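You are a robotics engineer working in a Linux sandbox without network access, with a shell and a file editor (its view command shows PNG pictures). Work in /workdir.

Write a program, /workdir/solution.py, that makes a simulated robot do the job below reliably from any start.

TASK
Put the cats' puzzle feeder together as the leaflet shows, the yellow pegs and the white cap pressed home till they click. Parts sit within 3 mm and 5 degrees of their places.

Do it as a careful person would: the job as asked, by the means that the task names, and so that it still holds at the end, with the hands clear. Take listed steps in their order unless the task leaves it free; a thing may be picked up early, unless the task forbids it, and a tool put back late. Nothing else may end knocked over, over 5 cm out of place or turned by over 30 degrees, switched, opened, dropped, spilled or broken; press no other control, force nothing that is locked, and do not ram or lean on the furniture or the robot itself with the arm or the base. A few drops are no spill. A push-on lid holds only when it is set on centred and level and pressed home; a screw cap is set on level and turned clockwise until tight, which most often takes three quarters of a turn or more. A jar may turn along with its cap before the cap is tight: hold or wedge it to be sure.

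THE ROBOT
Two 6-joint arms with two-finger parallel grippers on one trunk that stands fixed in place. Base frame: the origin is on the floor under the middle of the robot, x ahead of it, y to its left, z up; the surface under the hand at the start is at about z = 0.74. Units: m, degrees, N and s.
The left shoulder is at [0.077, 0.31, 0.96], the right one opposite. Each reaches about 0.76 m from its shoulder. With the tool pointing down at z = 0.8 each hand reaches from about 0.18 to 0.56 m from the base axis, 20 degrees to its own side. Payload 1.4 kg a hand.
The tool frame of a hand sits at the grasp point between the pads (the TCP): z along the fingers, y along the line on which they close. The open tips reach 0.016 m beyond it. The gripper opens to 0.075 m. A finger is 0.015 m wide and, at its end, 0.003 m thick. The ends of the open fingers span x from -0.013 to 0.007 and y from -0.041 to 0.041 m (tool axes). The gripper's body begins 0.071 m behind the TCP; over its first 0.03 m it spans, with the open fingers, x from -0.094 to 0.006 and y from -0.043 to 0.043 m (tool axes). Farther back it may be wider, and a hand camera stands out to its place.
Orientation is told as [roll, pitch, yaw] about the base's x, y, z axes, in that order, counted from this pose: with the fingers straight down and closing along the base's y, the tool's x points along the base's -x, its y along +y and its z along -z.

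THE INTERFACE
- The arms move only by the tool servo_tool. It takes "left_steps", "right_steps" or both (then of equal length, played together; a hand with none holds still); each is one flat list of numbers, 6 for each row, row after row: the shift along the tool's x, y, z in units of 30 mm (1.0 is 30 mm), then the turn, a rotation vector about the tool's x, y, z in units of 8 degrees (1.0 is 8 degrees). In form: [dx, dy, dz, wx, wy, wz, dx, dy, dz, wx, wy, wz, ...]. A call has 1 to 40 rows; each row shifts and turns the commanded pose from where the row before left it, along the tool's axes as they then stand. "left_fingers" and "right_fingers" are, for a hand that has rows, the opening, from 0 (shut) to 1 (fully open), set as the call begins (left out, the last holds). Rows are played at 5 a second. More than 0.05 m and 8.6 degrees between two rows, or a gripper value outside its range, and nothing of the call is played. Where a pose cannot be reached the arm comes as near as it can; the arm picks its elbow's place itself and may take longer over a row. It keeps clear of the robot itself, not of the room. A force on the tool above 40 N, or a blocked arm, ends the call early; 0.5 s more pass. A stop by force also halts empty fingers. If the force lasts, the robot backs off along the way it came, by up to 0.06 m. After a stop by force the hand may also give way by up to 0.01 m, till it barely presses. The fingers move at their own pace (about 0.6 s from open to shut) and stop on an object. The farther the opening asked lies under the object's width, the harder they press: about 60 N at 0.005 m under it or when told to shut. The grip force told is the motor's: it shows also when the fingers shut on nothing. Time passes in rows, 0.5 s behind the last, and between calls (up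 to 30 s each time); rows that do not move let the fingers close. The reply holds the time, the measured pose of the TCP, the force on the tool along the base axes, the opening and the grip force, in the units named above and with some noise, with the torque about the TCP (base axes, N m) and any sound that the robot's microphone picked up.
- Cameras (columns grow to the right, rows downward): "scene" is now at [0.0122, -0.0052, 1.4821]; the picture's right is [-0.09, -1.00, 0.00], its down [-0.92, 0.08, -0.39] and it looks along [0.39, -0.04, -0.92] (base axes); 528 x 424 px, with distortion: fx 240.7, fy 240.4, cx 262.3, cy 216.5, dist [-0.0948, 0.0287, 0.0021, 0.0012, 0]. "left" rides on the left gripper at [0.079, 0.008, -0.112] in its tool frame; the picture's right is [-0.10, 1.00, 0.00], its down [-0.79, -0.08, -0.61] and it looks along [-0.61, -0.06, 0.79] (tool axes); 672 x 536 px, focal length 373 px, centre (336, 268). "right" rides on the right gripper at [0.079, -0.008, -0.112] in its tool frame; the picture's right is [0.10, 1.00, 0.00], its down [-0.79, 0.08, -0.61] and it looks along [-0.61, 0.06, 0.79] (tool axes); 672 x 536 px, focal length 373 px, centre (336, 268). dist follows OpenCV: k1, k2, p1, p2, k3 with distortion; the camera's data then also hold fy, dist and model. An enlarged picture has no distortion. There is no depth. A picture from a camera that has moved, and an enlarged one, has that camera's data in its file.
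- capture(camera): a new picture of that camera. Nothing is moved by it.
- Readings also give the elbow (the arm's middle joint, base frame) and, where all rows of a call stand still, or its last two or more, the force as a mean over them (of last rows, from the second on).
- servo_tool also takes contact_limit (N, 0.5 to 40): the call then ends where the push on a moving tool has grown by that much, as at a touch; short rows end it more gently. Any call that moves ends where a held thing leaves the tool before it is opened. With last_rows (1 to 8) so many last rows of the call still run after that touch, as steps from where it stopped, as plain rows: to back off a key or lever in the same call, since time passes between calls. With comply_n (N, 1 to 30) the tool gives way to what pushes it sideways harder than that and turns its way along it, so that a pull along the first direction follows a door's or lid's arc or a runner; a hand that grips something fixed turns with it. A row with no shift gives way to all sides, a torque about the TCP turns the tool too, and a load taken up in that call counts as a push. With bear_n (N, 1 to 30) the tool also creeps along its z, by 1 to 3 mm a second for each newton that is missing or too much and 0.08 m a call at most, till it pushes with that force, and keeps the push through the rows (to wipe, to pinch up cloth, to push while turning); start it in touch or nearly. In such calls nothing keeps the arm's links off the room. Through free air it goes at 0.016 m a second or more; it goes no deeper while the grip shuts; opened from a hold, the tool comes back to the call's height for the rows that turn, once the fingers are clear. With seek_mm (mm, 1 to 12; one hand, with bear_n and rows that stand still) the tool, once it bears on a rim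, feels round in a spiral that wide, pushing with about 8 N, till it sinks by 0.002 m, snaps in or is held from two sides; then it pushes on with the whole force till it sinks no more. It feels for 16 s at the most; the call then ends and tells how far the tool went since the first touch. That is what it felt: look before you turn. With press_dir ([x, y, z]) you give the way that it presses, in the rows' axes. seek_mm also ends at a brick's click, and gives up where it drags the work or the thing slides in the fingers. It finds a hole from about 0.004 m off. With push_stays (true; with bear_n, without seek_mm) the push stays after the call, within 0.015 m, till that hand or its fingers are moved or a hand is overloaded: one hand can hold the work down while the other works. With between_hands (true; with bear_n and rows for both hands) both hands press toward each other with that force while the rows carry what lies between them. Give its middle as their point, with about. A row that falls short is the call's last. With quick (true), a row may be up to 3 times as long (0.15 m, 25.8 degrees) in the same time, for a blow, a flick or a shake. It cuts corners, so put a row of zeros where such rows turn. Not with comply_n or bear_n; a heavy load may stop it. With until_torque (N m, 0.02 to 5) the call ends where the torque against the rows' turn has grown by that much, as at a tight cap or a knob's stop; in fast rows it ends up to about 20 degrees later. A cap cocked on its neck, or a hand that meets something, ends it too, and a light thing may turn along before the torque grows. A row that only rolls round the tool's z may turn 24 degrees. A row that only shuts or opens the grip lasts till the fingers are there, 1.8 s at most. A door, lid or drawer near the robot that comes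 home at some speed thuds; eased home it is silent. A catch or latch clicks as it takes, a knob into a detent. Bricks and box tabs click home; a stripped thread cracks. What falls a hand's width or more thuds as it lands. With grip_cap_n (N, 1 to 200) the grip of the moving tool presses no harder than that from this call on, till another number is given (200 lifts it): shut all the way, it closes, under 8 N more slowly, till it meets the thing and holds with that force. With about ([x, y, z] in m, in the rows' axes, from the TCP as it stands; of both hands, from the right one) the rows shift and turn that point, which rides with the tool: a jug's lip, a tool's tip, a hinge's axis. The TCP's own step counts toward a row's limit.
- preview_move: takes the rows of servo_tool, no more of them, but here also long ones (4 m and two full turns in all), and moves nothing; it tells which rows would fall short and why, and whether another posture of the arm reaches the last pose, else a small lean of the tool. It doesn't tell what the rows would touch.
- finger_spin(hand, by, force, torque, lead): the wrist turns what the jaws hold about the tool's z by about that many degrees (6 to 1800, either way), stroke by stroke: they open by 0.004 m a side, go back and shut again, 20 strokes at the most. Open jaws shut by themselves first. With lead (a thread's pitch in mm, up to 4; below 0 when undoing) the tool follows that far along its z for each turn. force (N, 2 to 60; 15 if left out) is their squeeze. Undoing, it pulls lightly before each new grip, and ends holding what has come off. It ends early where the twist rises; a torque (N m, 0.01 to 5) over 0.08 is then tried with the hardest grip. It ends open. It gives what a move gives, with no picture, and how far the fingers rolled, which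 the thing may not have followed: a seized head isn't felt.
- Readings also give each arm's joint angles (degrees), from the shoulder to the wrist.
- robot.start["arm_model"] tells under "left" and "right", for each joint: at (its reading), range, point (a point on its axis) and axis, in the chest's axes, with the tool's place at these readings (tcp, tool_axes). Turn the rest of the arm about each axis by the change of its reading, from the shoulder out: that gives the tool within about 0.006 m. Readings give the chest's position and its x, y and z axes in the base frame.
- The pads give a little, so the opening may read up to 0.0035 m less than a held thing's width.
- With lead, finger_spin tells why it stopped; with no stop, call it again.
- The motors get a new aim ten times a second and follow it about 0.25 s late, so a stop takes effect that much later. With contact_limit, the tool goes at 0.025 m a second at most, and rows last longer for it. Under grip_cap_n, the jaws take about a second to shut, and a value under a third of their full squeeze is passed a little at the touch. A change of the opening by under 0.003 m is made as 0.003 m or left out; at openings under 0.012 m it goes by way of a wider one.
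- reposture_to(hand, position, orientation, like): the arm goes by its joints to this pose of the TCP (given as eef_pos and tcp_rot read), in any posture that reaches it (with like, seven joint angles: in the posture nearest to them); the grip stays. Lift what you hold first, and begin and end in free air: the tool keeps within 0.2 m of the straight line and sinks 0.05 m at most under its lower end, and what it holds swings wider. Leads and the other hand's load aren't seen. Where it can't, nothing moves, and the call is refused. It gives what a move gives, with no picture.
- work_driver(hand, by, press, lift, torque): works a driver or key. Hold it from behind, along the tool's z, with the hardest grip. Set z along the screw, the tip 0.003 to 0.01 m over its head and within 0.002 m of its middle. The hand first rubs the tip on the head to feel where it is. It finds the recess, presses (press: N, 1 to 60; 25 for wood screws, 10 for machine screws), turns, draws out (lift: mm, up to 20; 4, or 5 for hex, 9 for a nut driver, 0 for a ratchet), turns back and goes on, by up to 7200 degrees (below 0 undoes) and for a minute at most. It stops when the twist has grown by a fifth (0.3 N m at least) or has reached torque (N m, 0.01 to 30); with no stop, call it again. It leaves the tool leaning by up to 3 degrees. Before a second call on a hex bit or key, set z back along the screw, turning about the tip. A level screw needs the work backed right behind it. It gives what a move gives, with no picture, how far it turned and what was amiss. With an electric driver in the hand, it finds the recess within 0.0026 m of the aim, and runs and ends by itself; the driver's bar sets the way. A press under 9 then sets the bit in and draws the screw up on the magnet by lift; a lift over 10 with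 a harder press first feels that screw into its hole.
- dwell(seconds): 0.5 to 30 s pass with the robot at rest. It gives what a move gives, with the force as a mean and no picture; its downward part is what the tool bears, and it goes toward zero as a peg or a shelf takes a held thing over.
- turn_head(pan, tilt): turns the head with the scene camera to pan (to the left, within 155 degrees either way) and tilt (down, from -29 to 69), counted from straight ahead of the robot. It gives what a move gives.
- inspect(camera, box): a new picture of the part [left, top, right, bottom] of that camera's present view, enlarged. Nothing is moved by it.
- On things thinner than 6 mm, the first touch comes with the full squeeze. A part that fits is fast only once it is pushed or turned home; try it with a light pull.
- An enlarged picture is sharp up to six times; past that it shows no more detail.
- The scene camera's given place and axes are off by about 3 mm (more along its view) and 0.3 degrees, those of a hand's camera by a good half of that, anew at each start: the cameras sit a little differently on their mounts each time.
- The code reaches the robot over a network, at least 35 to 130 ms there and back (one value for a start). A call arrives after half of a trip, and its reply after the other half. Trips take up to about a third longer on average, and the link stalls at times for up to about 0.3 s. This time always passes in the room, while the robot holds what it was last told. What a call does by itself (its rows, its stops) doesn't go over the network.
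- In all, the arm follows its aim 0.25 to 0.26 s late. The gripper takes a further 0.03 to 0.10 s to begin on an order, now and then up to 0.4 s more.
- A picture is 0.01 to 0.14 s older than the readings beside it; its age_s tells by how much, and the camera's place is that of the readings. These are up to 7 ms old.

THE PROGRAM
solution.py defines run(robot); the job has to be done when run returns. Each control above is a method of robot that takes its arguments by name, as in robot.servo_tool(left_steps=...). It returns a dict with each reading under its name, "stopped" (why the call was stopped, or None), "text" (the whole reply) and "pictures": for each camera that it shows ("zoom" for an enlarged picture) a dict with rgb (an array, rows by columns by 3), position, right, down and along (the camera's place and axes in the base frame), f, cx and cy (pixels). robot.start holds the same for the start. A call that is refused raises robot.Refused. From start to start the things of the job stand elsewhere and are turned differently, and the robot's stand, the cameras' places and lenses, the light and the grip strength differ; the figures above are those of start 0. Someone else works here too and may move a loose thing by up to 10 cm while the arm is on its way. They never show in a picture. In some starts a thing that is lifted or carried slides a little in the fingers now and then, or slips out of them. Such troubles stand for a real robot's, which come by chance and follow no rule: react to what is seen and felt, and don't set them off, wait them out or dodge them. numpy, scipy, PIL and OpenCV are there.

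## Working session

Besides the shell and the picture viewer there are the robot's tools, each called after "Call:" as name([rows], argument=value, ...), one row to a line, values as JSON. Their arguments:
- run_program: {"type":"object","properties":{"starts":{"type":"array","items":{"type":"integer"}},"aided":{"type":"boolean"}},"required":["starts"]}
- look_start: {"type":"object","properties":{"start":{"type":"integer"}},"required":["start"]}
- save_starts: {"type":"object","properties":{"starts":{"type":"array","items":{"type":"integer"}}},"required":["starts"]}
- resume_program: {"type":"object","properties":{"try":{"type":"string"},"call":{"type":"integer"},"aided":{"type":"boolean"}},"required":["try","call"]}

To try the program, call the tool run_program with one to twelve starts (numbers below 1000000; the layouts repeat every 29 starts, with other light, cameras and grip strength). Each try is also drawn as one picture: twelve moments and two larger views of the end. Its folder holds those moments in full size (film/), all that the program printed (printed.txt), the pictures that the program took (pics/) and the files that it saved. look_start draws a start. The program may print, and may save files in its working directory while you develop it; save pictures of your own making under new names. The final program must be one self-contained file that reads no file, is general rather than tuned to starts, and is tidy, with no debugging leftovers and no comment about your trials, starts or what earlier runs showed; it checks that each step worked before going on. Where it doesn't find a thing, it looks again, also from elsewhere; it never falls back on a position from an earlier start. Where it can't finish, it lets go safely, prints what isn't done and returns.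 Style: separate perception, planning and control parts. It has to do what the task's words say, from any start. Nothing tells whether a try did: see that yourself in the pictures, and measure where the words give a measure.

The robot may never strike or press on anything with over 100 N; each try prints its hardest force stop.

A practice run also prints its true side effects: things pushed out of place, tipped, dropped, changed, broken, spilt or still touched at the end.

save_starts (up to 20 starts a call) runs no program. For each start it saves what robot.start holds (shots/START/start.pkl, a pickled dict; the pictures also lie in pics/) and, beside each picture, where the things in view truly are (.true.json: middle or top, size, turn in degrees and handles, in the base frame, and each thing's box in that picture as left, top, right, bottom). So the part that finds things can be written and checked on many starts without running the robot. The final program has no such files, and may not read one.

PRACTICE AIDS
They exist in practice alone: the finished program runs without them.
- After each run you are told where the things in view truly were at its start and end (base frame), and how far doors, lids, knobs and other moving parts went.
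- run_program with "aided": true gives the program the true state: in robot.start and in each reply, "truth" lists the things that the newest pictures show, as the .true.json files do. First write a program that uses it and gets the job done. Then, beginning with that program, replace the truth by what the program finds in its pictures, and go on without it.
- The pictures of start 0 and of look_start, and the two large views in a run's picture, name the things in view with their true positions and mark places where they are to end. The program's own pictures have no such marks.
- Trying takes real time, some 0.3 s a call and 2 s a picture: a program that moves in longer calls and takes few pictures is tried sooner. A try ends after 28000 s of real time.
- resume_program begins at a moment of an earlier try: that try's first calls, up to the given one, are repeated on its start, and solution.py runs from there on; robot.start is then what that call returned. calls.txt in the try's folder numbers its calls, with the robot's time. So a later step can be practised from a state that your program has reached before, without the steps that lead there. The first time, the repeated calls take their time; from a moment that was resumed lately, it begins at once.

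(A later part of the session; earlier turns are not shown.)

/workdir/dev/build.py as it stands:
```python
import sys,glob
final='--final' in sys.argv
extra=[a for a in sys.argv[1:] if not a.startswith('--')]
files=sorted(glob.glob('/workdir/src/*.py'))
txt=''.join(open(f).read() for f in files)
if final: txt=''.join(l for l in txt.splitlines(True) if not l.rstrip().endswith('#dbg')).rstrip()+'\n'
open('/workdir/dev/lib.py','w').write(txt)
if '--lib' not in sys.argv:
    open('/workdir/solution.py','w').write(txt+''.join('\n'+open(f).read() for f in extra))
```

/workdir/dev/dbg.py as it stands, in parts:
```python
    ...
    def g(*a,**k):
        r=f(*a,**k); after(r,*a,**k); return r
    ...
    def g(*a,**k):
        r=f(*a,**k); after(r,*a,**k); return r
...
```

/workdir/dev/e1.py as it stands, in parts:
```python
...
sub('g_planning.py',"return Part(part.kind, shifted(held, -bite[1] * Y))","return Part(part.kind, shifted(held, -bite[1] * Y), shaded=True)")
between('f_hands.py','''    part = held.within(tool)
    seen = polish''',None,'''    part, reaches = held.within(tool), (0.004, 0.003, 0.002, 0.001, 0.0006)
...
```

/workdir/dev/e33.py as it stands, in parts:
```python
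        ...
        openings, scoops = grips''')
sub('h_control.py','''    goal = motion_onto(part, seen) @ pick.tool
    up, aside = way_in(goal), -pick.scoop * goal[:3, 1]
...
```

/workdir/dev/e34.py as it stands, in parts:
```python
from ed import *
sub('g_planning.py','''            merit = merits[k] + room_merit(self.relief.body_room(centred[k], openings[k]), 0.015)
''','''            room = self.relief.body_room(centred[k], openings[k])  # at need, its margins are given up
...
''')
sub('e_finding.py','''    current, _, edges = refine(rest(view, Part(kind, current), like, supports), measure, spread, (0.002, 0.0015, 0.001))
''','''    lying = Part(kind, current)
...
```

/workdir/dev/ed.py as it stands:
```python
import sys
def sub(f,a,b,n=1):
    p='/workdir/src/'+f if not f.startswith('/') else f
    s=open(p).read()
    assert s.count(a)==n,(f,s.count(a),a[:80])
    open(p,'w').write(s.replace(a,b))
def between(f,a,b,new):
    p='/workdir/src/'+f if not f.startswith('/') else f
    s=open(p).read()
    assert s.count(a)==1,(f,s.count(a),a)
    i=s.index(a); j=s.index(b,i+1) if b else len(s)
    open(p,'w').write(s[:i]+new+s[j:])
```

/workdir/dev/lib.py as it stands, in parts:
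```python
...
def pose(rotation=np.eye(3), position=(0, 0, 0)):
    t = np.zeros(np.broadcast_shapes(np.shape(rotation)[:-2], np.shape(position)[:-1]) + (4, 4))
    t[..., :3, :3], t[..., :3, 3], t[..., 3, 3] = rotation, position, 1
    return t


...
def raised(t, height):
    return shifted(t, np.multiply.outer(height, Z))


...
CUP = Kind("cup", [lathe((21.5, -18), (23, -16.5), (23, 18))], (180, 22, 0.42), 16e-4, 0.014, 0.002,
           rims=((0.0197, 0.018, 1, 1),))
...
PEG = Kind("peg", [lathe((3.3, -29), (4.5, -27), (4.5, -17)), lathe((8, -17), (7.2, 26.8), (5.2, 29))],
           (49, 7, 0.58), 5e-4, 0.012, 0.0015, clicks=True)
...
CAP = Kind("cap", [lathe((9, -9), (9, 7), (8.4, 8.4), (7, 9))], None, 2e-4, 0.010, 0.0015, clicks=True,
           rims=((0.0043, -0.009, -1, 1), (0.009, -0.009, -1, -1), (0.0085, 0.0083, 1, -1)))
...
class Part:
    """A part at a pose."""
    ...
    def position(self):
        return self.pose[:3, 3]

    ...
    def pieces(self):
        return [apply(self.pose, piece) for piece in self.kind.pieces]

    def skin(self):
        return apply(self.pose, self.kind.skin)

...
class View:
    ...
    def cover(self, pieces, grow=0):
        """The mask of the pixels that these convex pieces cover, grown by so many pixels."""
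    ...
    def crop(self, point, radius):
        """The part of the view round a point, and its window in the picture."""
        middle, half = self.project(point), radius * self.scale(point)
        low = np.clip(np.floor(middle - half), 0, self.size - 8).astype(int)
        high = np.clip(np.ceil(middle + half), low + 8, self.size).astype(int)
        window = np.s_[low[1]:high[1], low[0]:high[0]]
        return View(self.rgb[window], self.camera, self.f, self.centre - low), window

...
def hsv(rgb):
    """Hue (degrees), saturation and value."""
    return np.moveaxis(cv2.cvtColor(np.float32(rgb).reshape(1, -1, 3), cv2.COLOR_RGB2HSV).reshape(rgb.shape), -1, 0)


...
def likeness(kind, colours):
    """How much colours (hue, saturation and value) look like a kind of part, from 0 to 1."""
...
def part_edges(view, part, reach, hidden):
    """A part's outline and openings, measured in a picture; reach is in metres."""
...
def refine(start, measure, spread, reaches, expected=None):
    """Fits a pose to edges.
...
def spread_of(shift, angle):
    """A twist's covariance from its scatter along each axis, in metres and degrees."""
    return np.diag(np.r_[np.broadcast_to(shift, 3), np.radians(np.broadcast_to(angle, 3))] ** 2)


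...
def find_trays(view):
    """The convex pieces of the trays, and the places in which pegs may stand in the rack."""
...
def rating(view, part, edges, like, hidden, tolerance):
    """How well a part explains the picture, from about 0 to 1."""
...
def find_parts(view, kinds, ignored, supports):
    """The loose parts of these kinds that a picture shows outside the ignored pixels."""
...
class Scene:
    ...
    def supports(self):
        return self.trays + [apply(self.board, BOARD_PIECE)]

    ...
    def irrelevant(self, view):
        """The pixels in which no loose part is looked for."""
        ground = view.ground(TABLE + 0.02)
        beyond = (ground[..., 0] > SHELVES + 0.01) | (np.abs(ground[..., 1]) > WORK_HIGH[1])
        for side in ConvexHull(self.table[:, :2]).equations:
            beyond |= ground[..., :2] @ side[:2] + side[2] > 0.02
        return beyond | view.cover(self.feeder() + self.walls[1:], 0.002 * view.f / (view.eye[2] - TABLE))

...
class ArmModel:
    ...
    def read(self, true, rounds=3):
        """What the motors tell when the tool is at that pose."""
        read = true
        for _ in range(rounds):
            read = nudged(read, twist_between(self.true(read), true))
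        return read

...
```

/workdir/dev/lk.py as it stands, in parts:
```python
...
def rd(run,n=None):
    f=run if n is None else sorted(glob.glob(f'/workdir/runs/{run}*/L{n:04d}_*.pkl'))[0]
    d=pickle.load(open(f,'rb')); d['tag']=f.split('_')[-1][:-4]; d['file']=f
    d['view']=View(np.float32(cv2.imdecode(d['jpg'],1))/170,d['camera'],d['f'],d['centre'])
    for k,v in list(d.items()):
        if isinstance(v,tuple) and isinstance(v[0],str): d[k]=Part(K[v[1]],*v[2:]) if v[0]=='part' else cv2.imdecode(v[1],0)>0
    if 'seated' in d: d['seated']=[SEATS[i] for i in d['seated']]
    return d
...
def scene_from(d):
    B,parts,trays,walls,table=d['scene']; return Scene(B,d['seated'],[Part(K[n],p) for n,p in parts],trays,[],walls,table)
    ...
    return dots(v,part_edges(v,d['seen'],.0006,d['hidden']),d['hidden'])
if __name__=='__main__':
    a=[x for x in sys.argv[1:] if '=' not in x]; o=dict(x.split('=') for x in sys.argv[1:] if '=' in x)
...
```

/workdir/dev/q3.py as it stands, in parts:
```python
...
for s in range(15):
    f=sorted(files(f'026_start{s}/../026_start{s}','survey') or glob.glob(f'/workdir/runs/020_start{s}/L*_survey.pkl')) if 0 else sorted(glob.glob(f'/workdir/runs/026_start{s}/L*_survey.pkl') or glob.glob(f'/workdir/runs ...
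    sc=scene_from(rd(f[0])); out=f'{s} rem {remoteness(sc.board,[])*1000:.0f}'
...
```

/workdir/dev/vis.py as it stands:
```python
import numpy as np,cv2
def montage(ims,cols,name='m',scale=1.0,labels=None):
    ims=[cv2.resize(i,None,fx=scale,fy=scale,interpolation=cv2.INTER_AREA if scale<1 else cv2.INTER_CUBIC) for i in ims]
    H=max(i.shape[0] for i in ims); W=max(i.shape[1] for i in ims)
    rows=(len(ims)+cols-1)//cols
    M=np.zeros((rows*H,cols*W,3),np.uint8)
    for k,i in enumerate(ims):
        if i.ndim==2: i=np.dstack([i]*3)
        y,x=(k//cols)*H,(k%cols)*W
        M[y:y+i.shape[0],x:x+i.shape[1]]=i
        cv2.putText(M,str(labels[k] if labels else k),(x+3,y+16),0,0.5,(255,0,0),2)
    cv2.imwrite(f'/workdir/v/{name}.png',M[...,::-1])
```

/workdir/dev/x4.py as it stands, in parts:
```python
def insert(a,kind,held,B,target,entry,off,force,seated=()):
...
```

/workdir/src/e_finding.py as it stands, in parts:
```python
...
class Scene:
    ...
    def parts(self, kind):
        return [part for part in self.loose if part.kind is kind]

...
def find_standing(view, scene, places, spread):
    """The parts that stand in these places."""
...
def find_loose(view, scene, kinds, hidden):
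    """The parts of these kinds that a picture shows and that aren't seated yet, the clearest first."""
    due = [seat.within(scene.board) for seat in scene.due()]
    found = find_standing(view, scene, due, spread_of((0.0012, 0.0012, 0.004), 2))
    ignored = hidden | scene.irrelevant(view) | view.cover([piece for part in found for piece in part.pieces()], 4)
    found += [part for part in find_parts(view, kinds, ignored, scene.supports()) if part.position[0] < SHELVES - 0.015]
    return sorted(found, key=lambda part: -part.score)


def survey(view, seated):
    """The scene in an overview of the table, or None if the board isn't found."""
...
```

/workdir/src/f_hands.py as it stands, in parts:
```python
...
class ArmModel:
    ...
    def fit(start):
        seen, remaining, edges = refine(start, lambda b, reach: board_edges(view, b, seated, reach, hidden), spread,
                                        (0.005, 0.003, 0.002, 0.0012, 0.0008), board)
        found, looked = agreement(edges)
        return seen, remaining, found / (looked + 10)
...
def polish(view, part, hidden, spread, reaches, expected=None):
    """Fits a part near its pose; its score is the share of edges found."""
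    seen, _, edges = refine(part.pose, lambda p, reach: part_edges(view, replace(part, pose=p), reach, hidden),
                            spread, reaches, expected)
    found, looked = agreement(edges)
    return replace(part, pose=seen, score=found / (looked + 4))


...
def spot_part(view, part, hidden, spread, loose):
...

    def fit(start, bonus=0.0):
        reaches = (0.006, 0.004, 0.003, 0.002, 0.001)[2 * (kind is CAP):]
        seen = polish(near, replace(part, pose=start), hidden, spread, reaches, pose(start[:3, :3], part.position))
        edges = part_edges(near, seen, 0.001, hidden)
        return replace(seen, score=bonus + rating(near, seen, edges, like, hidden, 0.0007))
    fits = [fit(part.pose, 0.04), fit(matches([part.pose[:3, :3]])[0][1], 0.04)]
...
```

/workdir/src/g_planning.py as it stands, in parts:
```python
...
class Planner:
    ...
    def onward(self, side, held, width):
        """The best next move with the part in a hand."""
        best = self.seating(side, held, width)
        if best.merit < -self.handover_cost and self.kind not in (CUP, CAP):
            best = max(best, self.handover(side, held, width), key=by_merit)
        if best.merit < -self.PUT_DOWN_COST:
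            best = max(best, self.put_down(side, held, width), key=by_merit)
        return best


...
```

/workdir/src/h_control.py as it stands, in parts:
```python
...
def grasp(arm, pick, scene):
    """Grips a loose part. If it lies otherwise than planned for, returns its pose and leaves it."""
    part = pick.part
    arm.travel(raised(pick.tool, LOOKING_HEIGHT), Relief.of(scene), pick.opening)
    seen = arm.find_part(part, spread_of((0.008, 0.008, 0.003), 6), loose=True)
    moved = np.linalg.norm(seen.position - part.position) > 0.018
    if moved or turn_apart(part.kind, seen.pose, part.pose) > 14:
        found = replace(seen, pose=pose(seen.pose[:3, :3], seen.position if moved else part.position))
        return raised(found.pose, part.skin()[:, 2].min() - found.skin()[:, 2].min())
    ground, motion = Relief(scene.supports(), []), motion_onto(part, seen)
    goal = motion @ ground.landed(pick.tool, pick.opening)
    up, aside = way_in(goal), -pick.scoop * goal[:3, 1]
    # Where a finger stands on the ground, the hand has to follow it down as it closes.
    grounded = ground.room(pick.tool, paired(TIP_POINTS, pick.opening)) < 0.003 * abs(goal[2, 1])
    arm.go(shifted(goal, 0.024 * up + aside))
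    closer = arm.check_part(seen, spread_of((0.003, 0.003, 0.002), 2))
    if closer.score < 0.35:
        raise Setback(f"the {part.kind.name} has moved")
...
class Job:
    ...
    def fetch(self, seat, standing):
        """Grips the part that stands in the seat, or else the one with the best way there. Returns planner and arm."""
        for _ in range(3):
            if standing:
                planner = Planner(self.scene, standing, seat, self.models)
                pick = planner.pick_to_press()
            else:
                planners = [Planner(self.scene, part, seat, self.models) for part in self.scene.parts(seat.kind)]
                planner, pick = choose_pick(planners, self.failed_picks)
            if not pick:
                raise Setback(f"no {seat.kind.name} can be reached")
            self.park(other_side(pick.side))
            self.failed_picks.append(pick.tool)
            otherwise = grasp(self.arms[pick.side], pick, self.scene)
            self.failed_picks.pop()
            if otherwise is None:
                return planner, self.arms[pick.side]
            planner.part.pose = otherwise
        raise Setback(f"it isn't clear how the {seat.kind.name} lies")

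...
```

```bash
cd /workdir/dev && cat > rk.py <<'E'
from lk import *
import lib
from multiprocessing import Pool
def one(f):
    d=rd(f); v=d['view']
    if not d['scene']: return ''
    sc=scene_from(d); trays,places=find_trays(v); sc.trays=trays
    out=[]
    ign=sc.irrelevant(v)
    gen=find_parts(v,[PEG],ign,sc.supports())
    src=open('lib.py').read()
    for pl in places:
        near,_=v.crop(pl.position,PEG.radius+.02)
        hidden=near.cover([])
        seen,_,edges=refine(pl.pose,lambda p,reach: part_edges(near,replace(pl,pose=p),reach,hidden),spread_of((.003,.003,.001),1.5),(0.005,0.004,0.003,0.002,0.0015))
        part=replace(pl,pose=seen); s=rating(near,part,edges,likeness(PEG,hsv(near.rgb)),hidden,.0012)
        m=v.cover(part.pieces())
        ov=[(round(g.score,2),round(g.tilt),round(float((m&v.cover(g.pieces())).sum()/m.sum()),2)) for g in gen if (m&v.cover(g.pieces())).sum()>.15*m.sum()]
        if s>.45 or ov: out.append(f'{s:.2f} off{np.round((part.position-pl.position)*1000,1).tolist()} t{part.tilt:.0f} gen{ov}')
    return f.split('/')[-2][4:]+' '+f.split('/')[-1][:5]+f' n{len(places)} '+' | '.join(out)
if __name__=='__main__':
    fs=[]
    for r in sorted(glob.glob('/workdir/runs/04[012]_start*')+glob.glob('/workdir/runs/034_start*')):
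        l=sorted(glob.glob(r+'/L*_survey.pkl'))
        if l: fs+=[l[0]]
    with Pool(2) as p:
        for o in p.imap(one,fs): print(o.replace('np.float64',''),flush=True)
E
time OMP_NUM_THREADS=1 python3 rk.py
```

```text
start1 L0024 n4 
start10 L0024 n4 0.26 off[4.0, -5.6, 0.7] t2 gen[((0.8), 90, 0.37)] | 0.27 off[-1.8, -3.0, -0.0] t1 gen[((0.73), 89, 0.4)]
start1027 L0024 n4 
start1031 L0024 n4 
start1055 L0024 n4 
start15 L0024 n4 0.79 off[0.4, -2.2, 0.2] t1 gen[((0.84), 90, 0.9)]
start2 L0024 n4 
start21 L0024 n4 0.20 off[2.3, 1.5, 0.1] t0 gen[((0.74), 91, 0.37)]
start23 L0024 n4 0.34 off[-1.5, -4.0, 0.1] t1 gen[((0.81), 89, 0.39)]
start25 L0024 n4 
start27 L0024 n4 0.31 off[-0.4, -3.0, 0.0] t3 gen[((0.78), 80, 0.38)]
start28 L0024 n4 
start18 L0024 n4 
start2003 L0024 n4 
start21 L0024 n4 0.18 off[2.1, -0.1, 0.2] t2 gen[((0.71), 92, 0.38)]
start23 L0024 n4 0.30 off[-1.3, -4.2, 0.2] t1 gen[((0.82), 90, 0.4)]
start2001 L0024 n4 0.26 off[2.1, -2.7, 0.3] t1 gen[((0.78), 101, 0.4)]
start2004 L0024 n4 0.82 off[-0.2, -1.6, 0.0] t1 gen[((0.85), 74, 0.91)] | 0.35 off[3.6, -6.6, 0.6] t2 gen[((0.8), 90, 0.48)]
start2005 L0024 n4 0.29 off[3.4, -5.2, 0.5] t1 gen[((0.77), 75, 0.42)]
start2006 L0024 n4 
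start2007 L0024 n4 
start2008 L0024 n4 0.82 off[-0.3, -1.8, 0.0] t1 gen[((0.82), 5, 0.92)] | 0.31 off[-3.8, -1.1, -0.3] t3 gen[((0.72), 95, 0.39)]
start2009 L0024 n4 
start2010 L0024 n4 
start2012 L0024 n4 
start2015 L0024 n4 
start2022 L0024 n4 0.19 off[2.2, 1.8, 0.1] t1 gen[((0.7), 91, 0.37)]
start2024 L0024 n4 0.31 off[3.8, -5.2, 0.7] t1 gen[((0.8), 90, 0.45)]
start2011 L0024 n4 0.26 off[3.4, -5.0, 0.7] t3 gen[((0.78), 92, 0.36)] | 0.26 off[-1.1, -4.0, 0.0] t1 gen[((0.81), 95, 0.32)]
start2013 L0024 n4 
start2014 L0024 n4 0.26 off[3.1, -4.1, 0.5] t1 gen[((0.85), 91, 0.34)]
start2016 L0024 n4 0.82 off[-0.4, -1.7, 0.0] t1 gen[((0.82), 98, 0.88)]
start2017 L0024 n4 
start2018 L0024 n4 0.73 off[-0.8, -1.1, -0.0] t2 gen[((0.79), 84, 0.88)]
start2020 L0024 n4 0.29 off[-6.1, -2.2, -0.5] t1 gen[((0.74), 84, 0.31)]
start2021 L0024 n4 
start2023 L0024 n4 
start2025 L0024 n4 0.28 off[3.1, -2.7, 0.3] t2 gen[((0.86), 90, 0.35)] | 0.28 off[0.6, 2.6, -0.2] t2 gen[((0.85), 91, 0.21)]
start2026 L0024 n4 
start2027 L0024 n4 0.78 off[-1.0, -0.8, -0.1] t1 gen[((0.79), 84, 0.87)]
real	0m48.497s
user	1m28.078s
sys	0m4.237s
```

```bash
cd /workdir && python3 - <<'E'
import sys; sys.path.insert(0,'dev')
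from ed import *
sub('e_finding.py','''    found = find_standing(view, scene, due, spread_of((0.0012, 0.0012, 0.004), 2))
''','''    found = find_standing(view, scene, due, spread_of((0.0012, 0.0012, 0.004), 2))
    if PEG in kinds:  # from afar, one that stands in the rack looks much like one that lies behind it
        found += find_standing(view, scene, scene.rack_places, spread_of((0.003, 0.003, 0.001), 1.5))
''')
sub('f_hands.py','''    def fit(start, bonus=0.0):
        reaches = (0.006, 0.004, 0.003, 0.002, 0.001)[2 * (kind is CAP):]
        seen = polish(near, replace(part, pose=start), hidden, spread, reaches, pose(start[:3, :3], part.position))
''','''    def fit(start, bonus=0.0):
        reaches = (0.006, 0.004, 0.003, 0.002, 0.001)[2 * (kind is CAP):]
        guess = replace(part, pose=start) if np.allclose(start[:3, :3], part.pose[:3, :3]) else Part(kind, start)
        seen = polish(near, guess, hidden, spread, reaches, pose(start[:3, :3], part.position))
''')
sub('h_control.py','''    """Grips a loose part. If it lies otherwise than planned for, returns its pose and leaves it."""''','''    """Grips a loose part. If it lies otherwise than planned for, returns it as it is seen and leaves it."""''')
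sub('h_control.py','''        return raised(found.pose, part.skin()[:, 2].min() - found.skin()[:, 2].min())
''','''        return replace(found, pose=raised(found.pose, part.skin()[:, 2].min() - found.skin()[:, 2].min()))
''')
sub('h_control.py','''            planner.part.pose = otherwise
''','''            planner.part.pose, planner.part.sunk = otherwise.pose, otherwise.sunk
''')
E
python3 dev/build.py --lib dev/dbg.py; cd dev; cat > rk2.py <<'E'
from lk import *
from multiprocessing import Pool
def one(f):
    d=rd(f); v=d['view']
    if not d['scene']: return ''
    sc=survey(v,d['seated'])
    return f.split('/')[-2][4:]+' '+f.split('/')[-1][:5]+' '+' '.join(f'({p.position[0]*1000:.0f},{p.position[1]*1000:.0f},{p.position[2]*1000:.0f} t{p.tilt:.0f} s{p.score:.2f})' for p in sc.parts(PEG))
if __name__=='__main__':
    fs=[]
    for n in ('034_start15','041_start2004','041_start2008','042_start2016','042_start2018','042_start2027'):
        l=sorted(glob.glob(f'/workdir/runs/{n}/L*_survey.pkl'))
        fs+=[l[0],l[5],l[9]]
    with Pool(2) as p:
        for o in p.imap(one,fs): print(o,flush=True)
E
time OMP_NUM_THREADS=1 python3 rk2.py; sed -n '/^def polish/,/^def /p' ../src/*.py
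```

```text
start15 L0024 (480,-528,753 t88 s0.84) (405,-350,748 t90 s0.83) (724,-499,748 t90 s0.78) (601,-389,777 t1 s0.78)
start15 L0176 (406,-350,748 t90 s0.83) (480,-527,753 t90 s0.82) (601,-389,777 t1 s0.79) (724,-499,748 t90 s0.78)
start15 L0310 (405,-350,748 t89 s0.84) (480,-528,753 t89 s0.82) (724,-499,748 t90 s0.78) (601,-389,777 t2 s0.77)
start2004 L0024 (389,-250,748 t90 s0.88) (558,-391,754 t84 s0.87) (500,-284,777 t1 s0.81) (578,-308,754 t90 s0.79)
start2004 L0210 (558,-391,754 t89 s0.87) (389,-250,748 t90 s0.87) (501,-284,777 t1 s0.83) (579,-308,754 t90 s0.79)
start2004 L0388 (389,-250,748 t90 s0.86) (557,-391,755 t86 s0.85) (579,-308,754 t91 s0.78)
start2008 L0024 (342,-384,748 t90 s0.83) (506,-350,777 t1 s0.82) (659,-490,747 t90 s0.79) (641,-366,755 t95 s0.72)
start2008 L0192 (342,-384,748 t90 s0.83) (506,-349,777 t1 s0.81) (659,-490,748 t91 s0.81) (641,-367,754 t96 s0.77)
start2008 L0344 (342,-384,748 t90 s0.84) (506,-349,777 t0 s0.81) (641,-366,754 t94 s0.76) (660,-490,748 t90 s0.65)
start2016 L0024 (409,-352,748 t90 s0.83) (604,-390,777 t1 s0.82) (485,-530,753 t89 s0.82) (729,-500,747 t90 s0.79)
start2016 L0154 (485,-530,753 t88 s0.87) (409,-352,748 t90 s0.82) (604,-390,777 t0 s0.82) (728,-500,747 t90 s0.80)
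start2016 L0307 (485,-530,753 t89 s0.85) (409,-352,748 t90 s0.84) (604,-390,777 t1 s0.81) (729,-500,747 t90 s0.80)
start2018 L0024 (333,-309,748 t90 s0.87) (535,-236,748 t91 s0.85) (685,-297,748 t90 s0.82) (618,-285,777 t2 s0.74)
start2018 L0195 (333,-309,748 t90 s0.86) (535,-236,748 t91 s0.86) (685,-297,748 t90 s0.82) (618,-285,777 t2 s0.73)
start2018 L0371 (535,-236,748 t91 s0.85) (333,-309,748 t90 s0.85) (685,-297,747 t90 s0.82) (618,-285,777 t1 s0.71)
start2027 L0024 (606,-320,754 t90 s0.85) (622,-382,753 t91 s0.81) (342,-310,748 t90 s0.80) (639,-353,777 t1 s0.78)
start2027 L0200 (606,-320,754 t89 s0.86) (622,-382,754 t91 s0.82) (342,-310,748 t90 s0.79) (639,-352,777 t1 s0.76)
start2027 L0352 (606,-320,754 t91 s0.87) (341,-310,748 t90 s0.80) (623,-383,754 t91 s0.79) (639,-353,777 t1 s0.74)
def polish(view, part, hidden, spread, reaches, expected=None):
    """Fits a part near its pose; its score is the share of edges found."""
    seen, _, edges = refine(part.pose, lambda p, reach: part_edges(view, replace(part, pose=p), reach, hidden),
                            spread, reaches, expected)
    found, looked = agreement(edges)
    return replace(part, pose=seen, score=found / (looked + 4))


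def look_alikes(part):
real	0m50.342s
user	1m34.611s
sys	0m2.268s
```

```bash
cd /workdir && grep -h -B6 -A3 "doesn't see the peg" runs/04[012]_start*/log.txt | grep -E "PICK|ONWARD|SETBACK" | cut -c1-170 | head -50; echo; grep -h -E "PICK peg" runs/04[012]_start*/log.txt | grep -c "w58"
```

```text
561 PICK peg [196.8 2.5 768.8] t 13.73 merit -0.85 right r0.33 tilt23 spin-75 lean20 m40 el105 (0, 0, 17, 0, 9, 0, 10, -10, 0) w15+14 scoop0
563 PICK peg [196.8 2.5 747.9] t 91.81 merit -1.63 right r0.33 tilt3 spin-61 lean-3 m47 el116 (0, 0, -9, 0, 9, 0, 13, 95, 0) w16+14 scoop0
565 SETBACK the right hand doesn't see the peg where it was
576 PICK peg [196.8 2.5 769.3] t 13.16 merit -0.86 right r0.33 tilt22 spin-75 lean19 m40 el106 (0, 0, 17, 0, 9, 0, 10, -10, 0) w15+14 scoop0
581 ONWARD Handover -1.83 right r0.42 tilt56 spin-61 lean17 m34 el141 left r0.42 tilt37 spin94 lean-36 m24 el107
587 SETBACK the left hand doesn't see the peg where it was
575 ONWARD Handover -1.97 right r0.38 tilt45 spin-69 lean6 m31 el144 left r0.37 tilt47 spin94 lean-46 m24 el121
582 SETBACK the left hand doesn't see the peg where it was
573 ONWARD Handover -2.18 right r0.38 tilt43 spin96 lean5 m22 el142 left r0.38 tilt47 spin69 lean-47 m39 el105
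580 SETBACK the left hand doesn't see the peg where it was
437 PICK peg [333.2 -309.0 747.8] t 89.98 merit -0.08 right r0.27 tilt20 spin61 lean18 m34 el141 (0, 0, -9, 0, 9, 0, 10, 110, 0) w16+14 scoop0
439 SETBACK the right hand doesn't see the peg where it was
450 PICK peg [356.6 -369.4 747.6] t 89.88 merit -0.02 right r0.31 tilt5 spin22 lean2 m48 el118 (0, 0, -9, 0, 9, 0, 10, -85, 0) w16+14 scoop0
615 ONWARD Handover -2.38 right r0.38 tilt43 spin96 lean5 m22 el142 left r0.38 tilt47 spin78 lean-47 m39 el106
622 SETBACK the left hand doesn't see the peg where it was
656 PICK peg [676.4 -237.3 750.2] t 81.58 merit -0.43 right r0.62 tilt37 spin30 lean20 m4 el29 (0, 0, -9, 0, 9, 0, 10, -45, 0) w16+14 scoop0
658 SETBACK the right hand doesn't see the peg where it was
669 PICK peg [756.1 -286.6 748.2] t 90.17 merit -1.58 right r0.67 tilt45 spin-56 lean-1 m11 el43 (0, 0, 17, 0, 9, 0, 15.5, -60, 10) w16+8 scoop0
657 ONWARD Handover -2.22 right r0.38 tilt43 spin96 lean5 m22 el142 left r0.38 tilt47 spin77 lean-47 m41 el108
664 SETBACK the left hand doesn't see the peg where it was
528 ONWARD Handover -2.14 right r0.42 tilt45 spin99 lean-6 m19 el139 left r0.43 tilt38 spin63 lean-38 m34 el90
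535 SETBACK the left hand doesn't see the peg where it was
379 PICK peg [400.6 -265.0 747.7] t 89.94 merit -0.03 right r0.35 tilt15 spin38 lean9 m48 el119 (0, 0, -9, 0, 9, 0, 10, -75, 0) w16+14 scoop0
381 SETBACK the right hand doesn't see the peg where it was
392 PICK peg [321.7 -335.2 747.7] t 90.10 merit -0.00 right r0.27 tilt5 spin4 lean0 m46 el129 (0, 0, -9, 0, 9, 0, 10, -85, 0) w16+14 scoop0

7
```

```bash
cd /workdir && python3 - <<'E'
import sys; sys.path.insert(0,'dev')
from ed import *
sub('g_planning.py','''        if best.merit < -self.handover_cost and self.kind not in (CUP, CAP):
''','''        covered = self.kind in (CUP, CAP) or (self.kind is PEG and width > 0.04)  # where the other hand would grip
        if best.merit < -self.handover_cost and not covered:
''')
E
python3 dev/build.py dev/dbg.py; python3 -c "print([ (2030+k,(2030+k)%29) for k in (17,3,7,15,26,12,13,25,10)])"; grep -h -A14 "PICK peg \[333.2 -309.0" runs/042_start2018/log.txt | cut -c1-150 | head -20;  grep -h -A8 "PICK peg \[400.6 -265.0" runs/042_start*/log.txt | cut -c1-150 | head -12
```

```text
[(2047, 17), (2033, 3), (2037, 7), (2045, 15), (2056, 26), (2042, 12), (2043, 13), (2055, 25), (2040, 10)]
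437 PICK peg [333.2 -309.0 747.8] t 89.98 merit -0.08 right r0.27 tilt20 spin61 lean18 m34 el141 (0, 0, -9, 0, 9, 0, 10, 110, 0) w16+14 scoop0
439   part peg [0.0 0.0 0.0] turn 0.00 score 0.04
439 SETBACK the right hand doesn't see the peg where it was
440   let go z 61.92
450 SURVEY real 763 cpu 104 sim 500 [328.4 -17.1] 85.35 seated 7 loose 6 trays 4
450 PICK peg [356.6 -369.4 747.6] t 89.88 merit -0.02 right r0.31 tilt5 spin22 lean2 m48 el118 (0, 0, -9, 0, 9, 0, 10, -85, 0) w16+14 scoop0
452   part peg [0.8 -0.2 -2.3] turn 2.50 score 0.99
454   check peg [0.6 1.1 0.1] turn 0.19 score 0.95
455     go r [2.3 -2.4 0.9 | 0.0 -0.2 -0.0] w 30.20
456     go r [0.3 -0.4 2.0 | -0.1 0.1 -0.1] w 30.20
456   reached r [0.3 -0.4 0.0 | -0.2 -0.1 0.3] along -0.00
457   grip 14.70
459   held peg [0.4 -0.0 -0.4 | 0.1 0.2 -0.4] score 0.94
459 ONWARD Handover -1.17 right r0.43 tilt36 spin-82 lean36 m36 el96 left r0.41 tilt53 spin70 lean-1 m31 el144
464   held peg [0.1 0.0 -0.1 | -0.0 0.6 0.0] score 0.90
379 PICK peg [400.6 -265.0 747.7] t 89.94 merit -0.03 right r0.35 tilt15 spin38 lean9 m48 el119 (0, 0, -9, 0, 9, 0, 10, -75, 0) w16+14 scoop0
381   part peg [2.6 -2.5 -0.0] turn 0.47 score 0.04
381 SETBACK the right hand doesn't see the peg where it was
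382   let go z 65.29
392 SURVEY real 720 cpu 83 sim 460 [392.8 -16.9] 113.43 seated 7 loose 6 trays 4
392 PICK peg [321.7 -335.2 747.7] t 90.10 merit -0.00 right r0.27 tilt5 spin4 lean0 m46 el129 (0, 0, -9, 0, 9, 0, 10, -85, 0) w16+14 scoop0
394   part peg [-3.2 -4.7 -5.3] turn 0.44 score 0.96
396   check peg [-1.2 0.4 1.2] turn 2.22 score 0.95
397     go r [-1.1 -0.7 -0.1 | -0.0 0.1 0.0] w 30.30
```

Call:
run_program(starts=[2047,2033,2037,2045,2056,2042,2043,2055,2040])

```text
start 2047: the program ran to its end; ended at 811 s after 718 calls; force stops 0; side effects: none; picture: runs/043_start2047/film.png
truly, at the start (base frame, m): puzzle board middle [0.466, -0.01, 0.773], turned 36.0 degrees; treat cup middle [0.396, 0.277, 0.762], turned 135.0 degrees; cup lid middle [0.39, 0.431, 0.754], turned 12.0 degrees; treat cup middle [0.469, 0.301, 0.764], turned 85.0 degrees; cup lid middle [0.626, 0.354, 0.76], turned -128.0 degrees; treat cup middle [0.516, 0.417, 0.762], turned 67.0 degrees; cup lid middle [0.594, 0.472, 0.754], turned 99.0 degrees; paw tunnel middle [0.665, -0.391, 0.77], turned -74.0 degrees; paddle spinner middle [0.515, -0.37, 0.76], turned -45.0 degrees; puzzle peg middle [0.335, -0.308, 0.747], turned 141.0 degrees; puzzle peg middle [0.687, -0.295, 0.747], turned -6.0 degrees; puzzle peg middle [0.537, -0.234, 0.747], turned 79.0 degrees; puzzle peg middle [0.62, -0.283, 0.777], turned 0.0 degrees; axle cap middle [0.301, -0.367, 0.749], turned -138.0 degrees; spinner board middle [0.53, -0.335, 0.75], turned -90.0 degrees; cup board middle [0.53, 0.325, 0.743], turned -90.0 degrees
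truly, at the end (base frame, m): puzzle board middle [0.332, -0.017, 0.773], turned 84.0 degrees; treat cup middle [0.276, -0.011, 0.77], turned 78.0 degrees; cup lid middle [0.267, -0.098, 0.795], turned -76.0 degrees; treat cup middle [0.267, -0.1, 0.77], turned 10.0 degrees; cup lid middle [0.275, -0.011, 0.795], turned 148.0 degrees; treat cup middle [0.286, 0.078, 0.77], turned -61.0 degrees; cup lid middle [0.285, 0.079, 0.795], turned 21.0 degrees; paw tunnel middle [0.368, -0.123, 0.784], turned -96.0 degrees; paddle spinner middle [0.388, 0.075, 0.78], turned 38.0 degrees; puzzle peg middle [0.408, -0.002, 0.783], turned -61.0 degrees; puzzle peg middle [0.356, 0.004, 0.783], turned 18.0 degrees; puzzle peg middle [0.35, -0.048, 0.783], turned -92.0 degrees; puzzle peg middle [0.402, -0.054, 0.783], turned 3.0 degrees; axle cap middle [0.388, 0.075, 0.805], turned -77.0 degrees
The feeder is put together.

start 2033: the program ran to its end; ended at 844 s after 766 calls; force stops 2, the hardest at 42 N; side effects: none; picture: runs/043_start2033/film.png
truly, at the start (base frame, m): puzzle board middle [0.434, 0.001, 0.773], turned -66.0 degrees; treat cup middle [0.457, 0.268, 0.764], turned -33.0 degrees; cup lid middle [0.349, 0.322, 0.754], turned 110.0 degrees; treat cup middle [0.53, 0.285, 0.764], turned -90.0 degrees; cup lid middle [0.501, 0.362, 0.76], turned 71.0 degrees; treat cup middle [0.613, 0.285, 0.764], turned -90.0 degrees; cup lid middle [0.6, 0.411, 0.759], turned 24.0 degrees; paw tunnel middle [0.614, -0.417, 0.773], turned -82.0 degrees; paddle spinner middle [0.485, -0.405, 0.76], turned -172.0 degrees; puzzle peg middle [0.388, -0.25, 0.747], turned -156.0 degrees; puzzle peg middle [0.5, -0.283, 0.777], turned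 0.0 degrees; puzzle peg middle [0.558, -0.392, 0.753], turned 153.0 degrees; puzzle peg middle [0.579, -0.308, 0.753], turned 80.0 degrees; axle cap middle [0.283, -0.367, 0.749], turned 23.0 degrees; spinner board middle [0.53, -0.335, 0.75], turned -90.0 degrees; cup board middle [0.53, 0.325, 0.743], turned -90.0 degrees
truly, at the end (base frame, m): puzzle board middle [0.412, 0.016, 0.773], turned -52.0 degrees; treat cup middle [0.4, 0.12, 0.77], turned -48.0 degrees; cup lid middle [0.509, -0.02, 0.795], turned 82.0 degrees; treat cup middle [0.455, 0.05, 0.77], turned -120.0 degrees; cup lid middle [0.454, 0.05, 0.795], turned 38.0 degrees; treat cup middle [0.51, -0.021, 0.77], turned -176.0 degrees; cup lid middle [0.4, 0.119, 0.795], turned -112.0 degrees; paw tunnel middle [0.312, 0.064, 0.784], turned -52.0 degrees; paddle spinner middle [0.436, -0.09, 0.78], turned -97.0 degrees; puzzle peg middle [0.378, 0.024, 0.784], turned -146.0 degrees; puzzle peg middle [0.409, -0.017, 0.783], turned 43.0 degrees; puzzle peg middle [0.368, -0.049, 0.783], turned -133.0 degrees; puzzle peg middle [0.336, -0.007, 0.783], turned 60.0 degrees; axle cap middle [0.436, -0.09, 0.805], turned 122.0 degrees
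Setback: the peg hasn't clicked
Setback: the right fingers shut to 0.0000 m instead of 0.0160 m
The feeder is put together.

start 2037: the program ran to its end; ended at 747 s after 619 calls; force stops 0; side effects: none; picture: runs/043_start2037/film.png
truly, at the start (base frame, m): puzzle board middle [0.445, -0.057, 0.773], turned 98.0 degrees; treat cup middle [0.464, 0.19, 0.763], turned 66.0 degrees; cup lid middle [0.311, 0.385, 0.754], turned -152.0 degrees; treat cup middle [0.468, 0.3, 0.764], turned 86.0 degrees; cup lid middle [0.585, 0.401, 0.754], turned -103.0 degrees; treat cup middle [0.617, 0.249, 0.764], turned 159.0 degrees; cup lid middle [0.506, 0.424, 0.754], turned 106.0 degrees; paw tunnel middle [0.62, -0.424, 0.777], turned -86.0 degrees; paddle spinner middle [0.526, -0.431, 0.76], turned -41.0 degrees; puzzle peg middle [0.34, -0.381, 0.747], turned 137.0 degrees; puzzle peg middle [0.505, -0.345, 0.777], turned 4.0 degrees; puzzle peg middle [0.658, -0.487, 0.747], turned -88.0 degrees; puzzle peg middle [0.641, -0.364, 0.753], turned 98.0 degrees; axle cap middle [0.394, -0.407, 0.749], turned -132.0 degrees; spinner board middle [0.538, -0.395, 0.75], turned -86.0 degrees; cup board middle [0.53, 0.275, 0.743], turned -90.0 degrees
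truly, at the end (base frame, m): puzzle board middle [0.369, -0.035, 0.773], turned 102.0 degrees; treat cup middle [0.296, 0.041, 0.77], turned 81.0 degrees; cup lid middle [0.314, -0.048, 0.795], turned 122.0 degrees; treat cup middle [0.335, -0.135, 0.77], turned 43.0 degrees; cup lid middle [0.295, 0.042, 0.795], turned -172.0 degrees; treat cup middle [0.314, -0.047, 0.77], turned 22.0 degrees; cup lid middle [0.335, -0.135, 0.795], turned 49.0 degrees; paw tunnel middle [0.436, -0.122, 0.784], turned -78.0 degrees; paddle spinner middle [0.394, 0.07, 0.78], turned -33.0 degrees; puzzle peg middle [0.396, -0.058, 0.783], turned -143.0 degrees; puzzle peg middle [0.447, -0.047, 0.783], turned 44.0 degrees; puzzle peg middle [0.436, 0.004, 0.783], turned -79.0 degrees; puzzle peg middle [0.385, -0.007, 0.783], turned -72.0 degrees; axle cap middle [0.393, 0.07, 0.805], turned -13.0 degrees
The feeder is put together.

start 2045: the program ran to its end; ended at 995 s after 784 calls; force stops 1, the hardest at 40 N; side effects: none; picture: runs/043_start2045/film.png
truly, at the start (base frame, m): puzzle board middle [0.501, -0.063, 0.773], turned -150.0 degrees; treat cup middle [0.478, 0.17, 0.764], turned 100.0 degrees; cup lid middle [0.326, 0.282, 0.754], turned 180.0 degrees; treat cup middle [0.525, 0.364, 0.758], turned 84.0 degrees; cup lid middle [0.589, 0.223, 0.76], turned -87.0 degrees; treat cup middle [0.628, 0.362, 0.758], turned -110.0 degrees; cup lid middle [0.566, 0.289, 0.76], turned 8.0 degrees; paw tunnel middle [0.678, -0.423, 0.777], turned -49.0 degrees; paddle spinner middle [0.576, -0.483, 0.76], turned 102.0 degrees; puzzle peg middle [0.407, -0.353, 0.747], turned 165.0 degrees; puzzle peg middle [0.482, -0.531, 0.753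], turned 13.0 degrees; puzzle peg middle [0.602, -0.39, 0.777], turned 2.0 degrees; puzzle peg middle [0.725, -0.501, 0.748], turned -17.0 degrees; axle cap middle [0.37, -0.471, 0.749], turned 133.0 degrees; spinner board middle [0.573, -0.443, 0.75], turned -88.0 degrees; cup board middle [0.58, 0.225, 0.743], turned -90.0 degrees
truly, at the end (base frame, m): puzzle board middle [0.391, -0.029, 0.773], turned -179.0 degrees; treat cup middle [0.303, -0.085, 0.77], turned 53.0 degrees; cup lid middle [0.303, -0.085, 0.795], turned 133.0 degrees; treat cup middle [0.392, -0.083, 0.77], turned 53.0 degrees; cup lid middle [0.484, -0.081, 0.795], turned -134.0 degrees; treat cup middle [0.483, -0.082, 0.77], turned -168.0 degrees; cup lid middle [0.391, -0.082, 0.795], turned -6.0 degrees; paw tunnel middle [0.491, 0.021, 0.784], turned 1.0 degrees; paddle spinner middle [0.292, 0.015, 0.78], turned -134.0 degrees; puzzle peg middle [0.367, -0.007, 0.783], turned -54.0 degrees; puzzle peg middle [0.418, 0.046, 0.783], turned -21.0 degrees; puzzle peg middle [0.419, -0.006, 0.783], turned 53.0 degrees; puzzle peg middle [0.366, 0.045, 0.783], turned -169.0 degrees; axle cap middle [0.293, 0.016, 0.805], turned -120.0 degrees
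Setback: the right arm was stopped: stopped in row 20 (right hand): the held thing left the tool; the commanded pose is now the measured one
Setback: the left hand doesn't see the cup where it was
The feeder is put together.

start 2056: the program ran to its end; ended at 931 s after 829 calls; force stops 1, the hardest at 40 N; side effects: none; picture: runs/043_start2056/film.png
truly, at the start (base frame, m): puzzle board middle [0.495, -0.069, 0.773], turned -121.0 degrees; treat cup middle [0.461, 0.199, 0.764], turned -121.0 degrees; cup lid middle [0.337, 0.303, 0.754], turned -103.0 degrees; treat cup middle [0.446, 0.42, 0.758], turned 30.0 degrees; cup lid middle [0.566, 0.306, 0.76], turned 112.0 degrees; treat cup middle [0.583, 0.425, 0.758], turned -45.0 degrees; cup lid middle [0.542, 0.229, 0.76], turned 70.0 degrees; paw tunnel middle [0.613, -0.433, 0.777], turned -98.0 degrees; paddle spinner middle [0.512, -0.406, 0.76], turned -136.0 degrees; puzzle peg middle [0.338, -0.306, 0.747], turned -142.0 degrees; puzzle peg middle [0.619, -0.378, 0.753], turned -91.0 degrees; puzzle peg middle [0.601, -0.315, 0.753], turned 69.0 degrees; puzzle peg middle [0.635, -0.348, 0.777], turned -8.0 degrees; axle cap middle [0.421, -0.4, 0.755], turned 142.0 degrees; cup board middle [0.53, 0.275, 0.743], turned -90.0 degrees; spinner board middle [0.539, -0.387, 0.75], turned -98.0 degrees
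truly, at the end (base frame, m): puzzle board middle [0.363, -0.03, 0.773], turned -176.0 degrees; treat cup middle [0.457, -0.079, 0.77], turned -158.0 degrees; cup lid middle [0.367, -0.086, 0.795], turned 116.0 degrees; treat cup middle [0.367, -0.086, 0.77], turned 29.0 degrees; cup lid middle [0.458, -0.08, 0.795], turned 59.0 degrees; treat cup middle [0.278, -0.093, 0.77], turned -159.0 degrees; cup lid middle [0.278, -0.092, 0.795], turned 18.0 degrees; paw tunnel middle [0.458, 0.025, 0.784], turned 4.0 degrees; paddle spinner middle [0.261, 0.008, 0.78], turned -41.0 degrees; puzzle peg middle [0.337, -0.01, 0.783], turned -90.0 degrees; puzzle peg middle [0.333, 0.042, 0.783], turned -21.0 degrees; puzzle peg middle [0.385, 0.046, 0.783], turned -36.0 degrees; puzzle peg middle [0.389, -0.006, 0.783], turned 54.0 degrees; axle cap middle [0.261, 0.008, 0.805], turned -106.0 degrees
Setback: the right arm was stopped: stopped in row 3 (right hand): the force on the tool passed its limit at 40 N (the readings are from after the stop); the commanded pose is now the measured one
The feeder is put together.

start 2042: the program ran to its end; ended at 899 s after 736 calls; force stops 1, the hardest at 40 N; side effects: none; picture: runs/043_start2042/film.png
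truly, at the start (base frame, m): puzzle board middle [0.437, -0.086, 0.773], turned -172.0 degrees; treat cup middle [0.46, 0.262, 0.764], turned 177.0 degrees; cup lid middle [0.334, 0.253, 0.754], turned -114.0 degrees; treat cup middle [0.576, 0.229, 0.764], turned -80.0 degrees; cup lid middle [0.483, 0.407, 0.754], turned -159.0 degrees; treat cup middle [0.605, 0.415, 0.758], turned 55.0 degrees; cup lid middle [0.56, 0.318, 0.76], turned 105.0 degrees; paw tunnel middle [0.563, -0.406, 0.773], turned -86.0 degrees; paddle spinner middle [0.454, -0.469, 0.76], turned 108.0 degrees; puzzle peg middle [0.436, -0.374, 0.753], turned -150.0 degrees; puzzle peg middle [0.563, -0.258, 0.747], turned 72.0 degrees; puzzle peg middle [0.685, -0.332, 0.747], turned -13.0 degrees; puzzle peg middle [0.54, -0.518, 0.748], turned 58.0 degrees; axle cap middle [0.345, -0.423, 0.749], turned 86.0 degrees; cup board middle [0.53, 0.275, 0.743], turned -90.0 degrees; spinner board middle [0.531, -0.385, 0.75], turned -93.0 degrees
truly, at the end (base frame, m): puzzle board middle [0.349, -0.051, 0.773], turned 168.0 degrees; treat cup middle [0.338, -0.105, 0.77], turned 128.0 degrees; cup lid middle [0.427, -0.122, 0.795], turned -154.0 degrees; treat cup middle [0.249, -0.085, 0.77], turned -137.0 degrees; cup lid middle [0.337, -0.104, 0.795], turned 123.0 degrees; treat cup middle [0.427, -0.123, 0.77], turned -28.0 degrees; cup lid middle [0.25, -0.084, 0.795], turned 63.0 degrees; paw tunnel middle [0.457, -0.024, 0.784], turned -12.0 degrees; paddle spinner middle [0.263, 0.014, 0.78], turned 123.0 degrees; puzzle peg middle [0.391, 0.016, 0.783], turned 171.0 degrees; puzzle peg middle [0.381, -0.035, 0.783], turned -145.0 degrees; puzzle peg middle [0.341, 0.027,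 0.783], turned 127.0 degrees; puzzle peg middle [0.33, -0.024, 0.783], turned -132.0 degrees; axle cap middle [0.263, 0.014, 0.805], turned 174.0 degrees
Setback: the tunnel can't be seated as it is held
Setback: the right hand doesn't see the peg where it was
The feeder is put together.

start 2043: the program ran to its end; ended at 904 s after 782 calls; force stops 0; side effects: none; picture: runs/043_start2043/film.png
truly, at the start (base frame, m): puzzle board middle [0.434, 0.07, 0.773], turned -19.0 degrees; treat cup middle [0.39, 0.264, 0.758], turned -81.0 degrees; cup lid middle [0.273, 0.347, 0.754], turned 131.0 degrees; treat cup middle [0.541, 0.355, 0.764], turned 27.0 degrees; cup lid middle [0.541, 0.451, 0.76], turned -120.0 degrees; treat cup middle [0.613, 0.335, 0.764], turned -90.0 degrees; cup lid middle [0.613, 0.417, 0.76], turned -90.0 degrees; paw tunnel middle [0.617, -0.395, 0.767], turned 163.0 degrees; paddle spinner middle [0.522, -0.286, 0.76], turned -114.0 degrees; puzzle peg middle [0.442, -0.287, 0.753], turned 38.0 degrees; puzzle peg middle [0.671, -0.263, 0.747], turned 2.0 degrees; puzzle peg middle [0.586, -0.208, 0.753], turned -89.0 degrees; puzzle peg middle [0.448, -0.357, 0.753], turned -64.0 degrees; axle cap middle [0.435, -0.32, 0.755], turned 0.0 degrees; cup board middle [0.53, 0.375, 0.743], turned -90.0 degrees; spinner board middle [0.53, -0.285, 0.75], turned -90.0 degrees
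truly, at the end (base frame, m): puzzle board middle [0.404, 0.042, 0.773], turned -6.0 degrees; treat cup middle [0.409, 0.097, 0.77], turned -110.0 degrees; cup lid middle [0.408, 0.097, 0.795], turned 25.0 degrees; treat cup middle [0.499, 0.088, 0.77], turned -13.0 degrees; cup lid middle [0.499, 0.088, 0.795], turned -166.0 degrees; treat cup middle [0.319, 0.107, 0.77], turned -135.0 degrees; cup lid middle [0.319, 0.106, 0.795], turned -162.0 degrees; paw tunnel middle [0.3, 0.005, 0.784], turned 174.0 degrees; paddle spinner middle [0.497, -0.013, 0.78], turned -51.0 degrees; puzzle peg middle [0.425, 0.018, 0.783], turned -52.0 degrees; puzzle peg middle [0.374, 0.023, 0.783], turned -30.0 degrees; puzzle peg middle [0.368, -0.029, 0.783], turned -47.0 degrees; puzzle peg middle [0.42, -0.034, 0.783], turned -31.0 degrees; axle cap middle [0.497, -0.013, 0.805], turned 72.0 degrees
Setback: the left hand doesn't see the cup where it was
Setback: the tunnel can't be seated as it is held
The feeder is put together.

start 2055: the program ran to its end; ended at 850 s after 771 calls; force stops 1, the hardest at 40 N; side effects: none; picture: runs/043_start2055/film.png
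truly, at the start (base frame, m): puzzle board middle [0.493, 0.032, 0.773], turned 144.0 degrees; treat cup middle [0.36, 0.282, 0.758], turned 132.0 degrees; cup lid middle [0.372, 0.405, 0.754], turned 148.0 degrees; treat cup middle [0.516, 0.312, 0.764], turned 120.0 degrees; cup lid middle [0.545, 0.473, 0.754], turned 61.0 degrees; treat cup middle [0.663, 0.285, 0.764], turned -90.0 degrees; cup lid middle [0.624, 0.472, 0.754], turned 74.0 degrees; paw tunnel middle [0.66, -0.37, 0.777], turned -90.0 degrees; paddle spinner middle [0.55, -0.415, 0.76], turned -93.0 degrees; puzzle peg middle [0.397, -0.263, 0.747], turned 140.0 degrees; puzzle peg middle [0.724, -0.39, 0.748], turned -19.0 degrees; puzzle peg middle [0.678, -0.322, 0.754], turned -113.0 degrees; puzzle peg middle [0.483, -0.416, 0.753], turned 139.0 degrees; axle cap middle [0.485, -0.37, 0.755], turned 0.0 degrees; cup board middle [0.58, 0.325, 0.743], turned -90.0 degrees; spinner board middle [0.58, -0.335, 0.75], turned -90.0 degrees
truly, at the end (base frame, m): puzzle board middle [0.374, 0.0, 0.773], turned 103.0 degrees; treat cup middle [0.343, -0.101, 0.77], turned 81.0 degrees; cup lid middle [0.342, -0.1, 0.795], turned 69.0 degrees; treat cup middle [0.32, -0.013, 0.77], turned 66.0 degrees; cup lid middle [0.319, -0.013, 0.795], turned -4.0 degrees; treat cup middle [0.299, 0.075, 0.77], turned 168.0 degrees; cup lid middle [0.299, 0.075, 0.795], turned -19.0 degrees; paw tunnel middle [0.445, -0.086, 0.784], turned -76.0 degrees; paddle spinner middle [0.396, 0.106, 0.78], turned 59.0 degrees; puzzle peg middle [0.453, -0.01, 0.783], turned 9.0 degrees; puzzle peg middle [0.44, 0.041, 0.783], turned 0.0 degrees; puzzle peg middle [0.39, 0.029, 0.783], turned -141.0 degrees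; puzzle peg middle [0.402, -0.022, 0.783], turned -62.0 degrees; axle cap middle [0.396, 0.106, 0.805], turned 120.0 degrees
The feeder is put together.

start 2040: the program ran to its end; ended at 1027 s after 883 calls; force stops 0; side effects: none; picture: runs/043_start2040/film.png
truly, at the start (base frame, m): puzzle board middle [0.481, -0.133, 0.773], turned 161.0 degrees; treat cup middle [0.474, 0.162, 0.764], turned -100.0 degrees; cup lid middle [0.35, 0.215, 0.754], turned -43.0 degrees; treat cup middle [0.58, 0.185, 0.764], turned -90.0 degrees; cup lid middle [0.539, 0.358, 0.754], turned -31.0 degrees; treat cup middle [0.663, 0.185, 0.764], turned -90.0 degrees; cup lid middle [0.574, 0.265, 0.76], turned -7.0 degrees; paw tunnel middle [0.705, -0.561, 0.768], turned -153.0 degrees; paddle spinner middle [0.565, -0.47, 0.76], turned -45.0 degrees; puzzle peg middle [0.416, -0.387, 0.747], turned -154.0 degrees; puzzle peg middle [0.644, -0.414, 0.765], turned -179.0 degrees; axle cap middle [0.417, -0.477, 0.749], turned -139.0 degrees; spinner board middle [0.58, -0.435, 0.75], turned -90.0 degrees; cup board middle [0.58, 0.225, 0.743], turned -90.0 degrees
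truly, at the end (base frame, m): puzzle board middle [0.365, -0.025, 0.773], turned 98.0 degrees; treat cup middle [0.322, -0.121, 0.77], turned -131.0 degrees; cup lid middle [0.323, -0.12, 0.795], turned -66.0 degrees; treat cup middle [0.31, -0.032, 0.77], turned -131.0 degrees; cup lid middle [0.309, -0.031, 0.795], turned -92.0 degrees; treat cup middle [0.299, 0.057, 0.77], turned -93.0 degrees; cup lid middle [0.298, 0.057, 0.795], turned -62.0 degrees; paw tunnel middle [0.425, -0.118, 0.784], turned 98.0 degrees; paddle spinner middle [0.397, 0.078, 0.78], turned -37.0 degrees; puzzle peg middle [0.442, -0.043, 0.783], turned 3.0 degrees; puzzle peg middle [0.383, 0.002, 0.783], turned -3.0 degrees; puzzle peg middle [0.39, -0.05, 0.783], turned -8.0 degrees; puzzle peg middle [0.435, 0.009, 0.783], turned 12.0 degrees; axle cap middle [0.397, 0.078, 0.805], turned -173.0 degrees
Setback: the peg slipped out
The feeder is put together.
```

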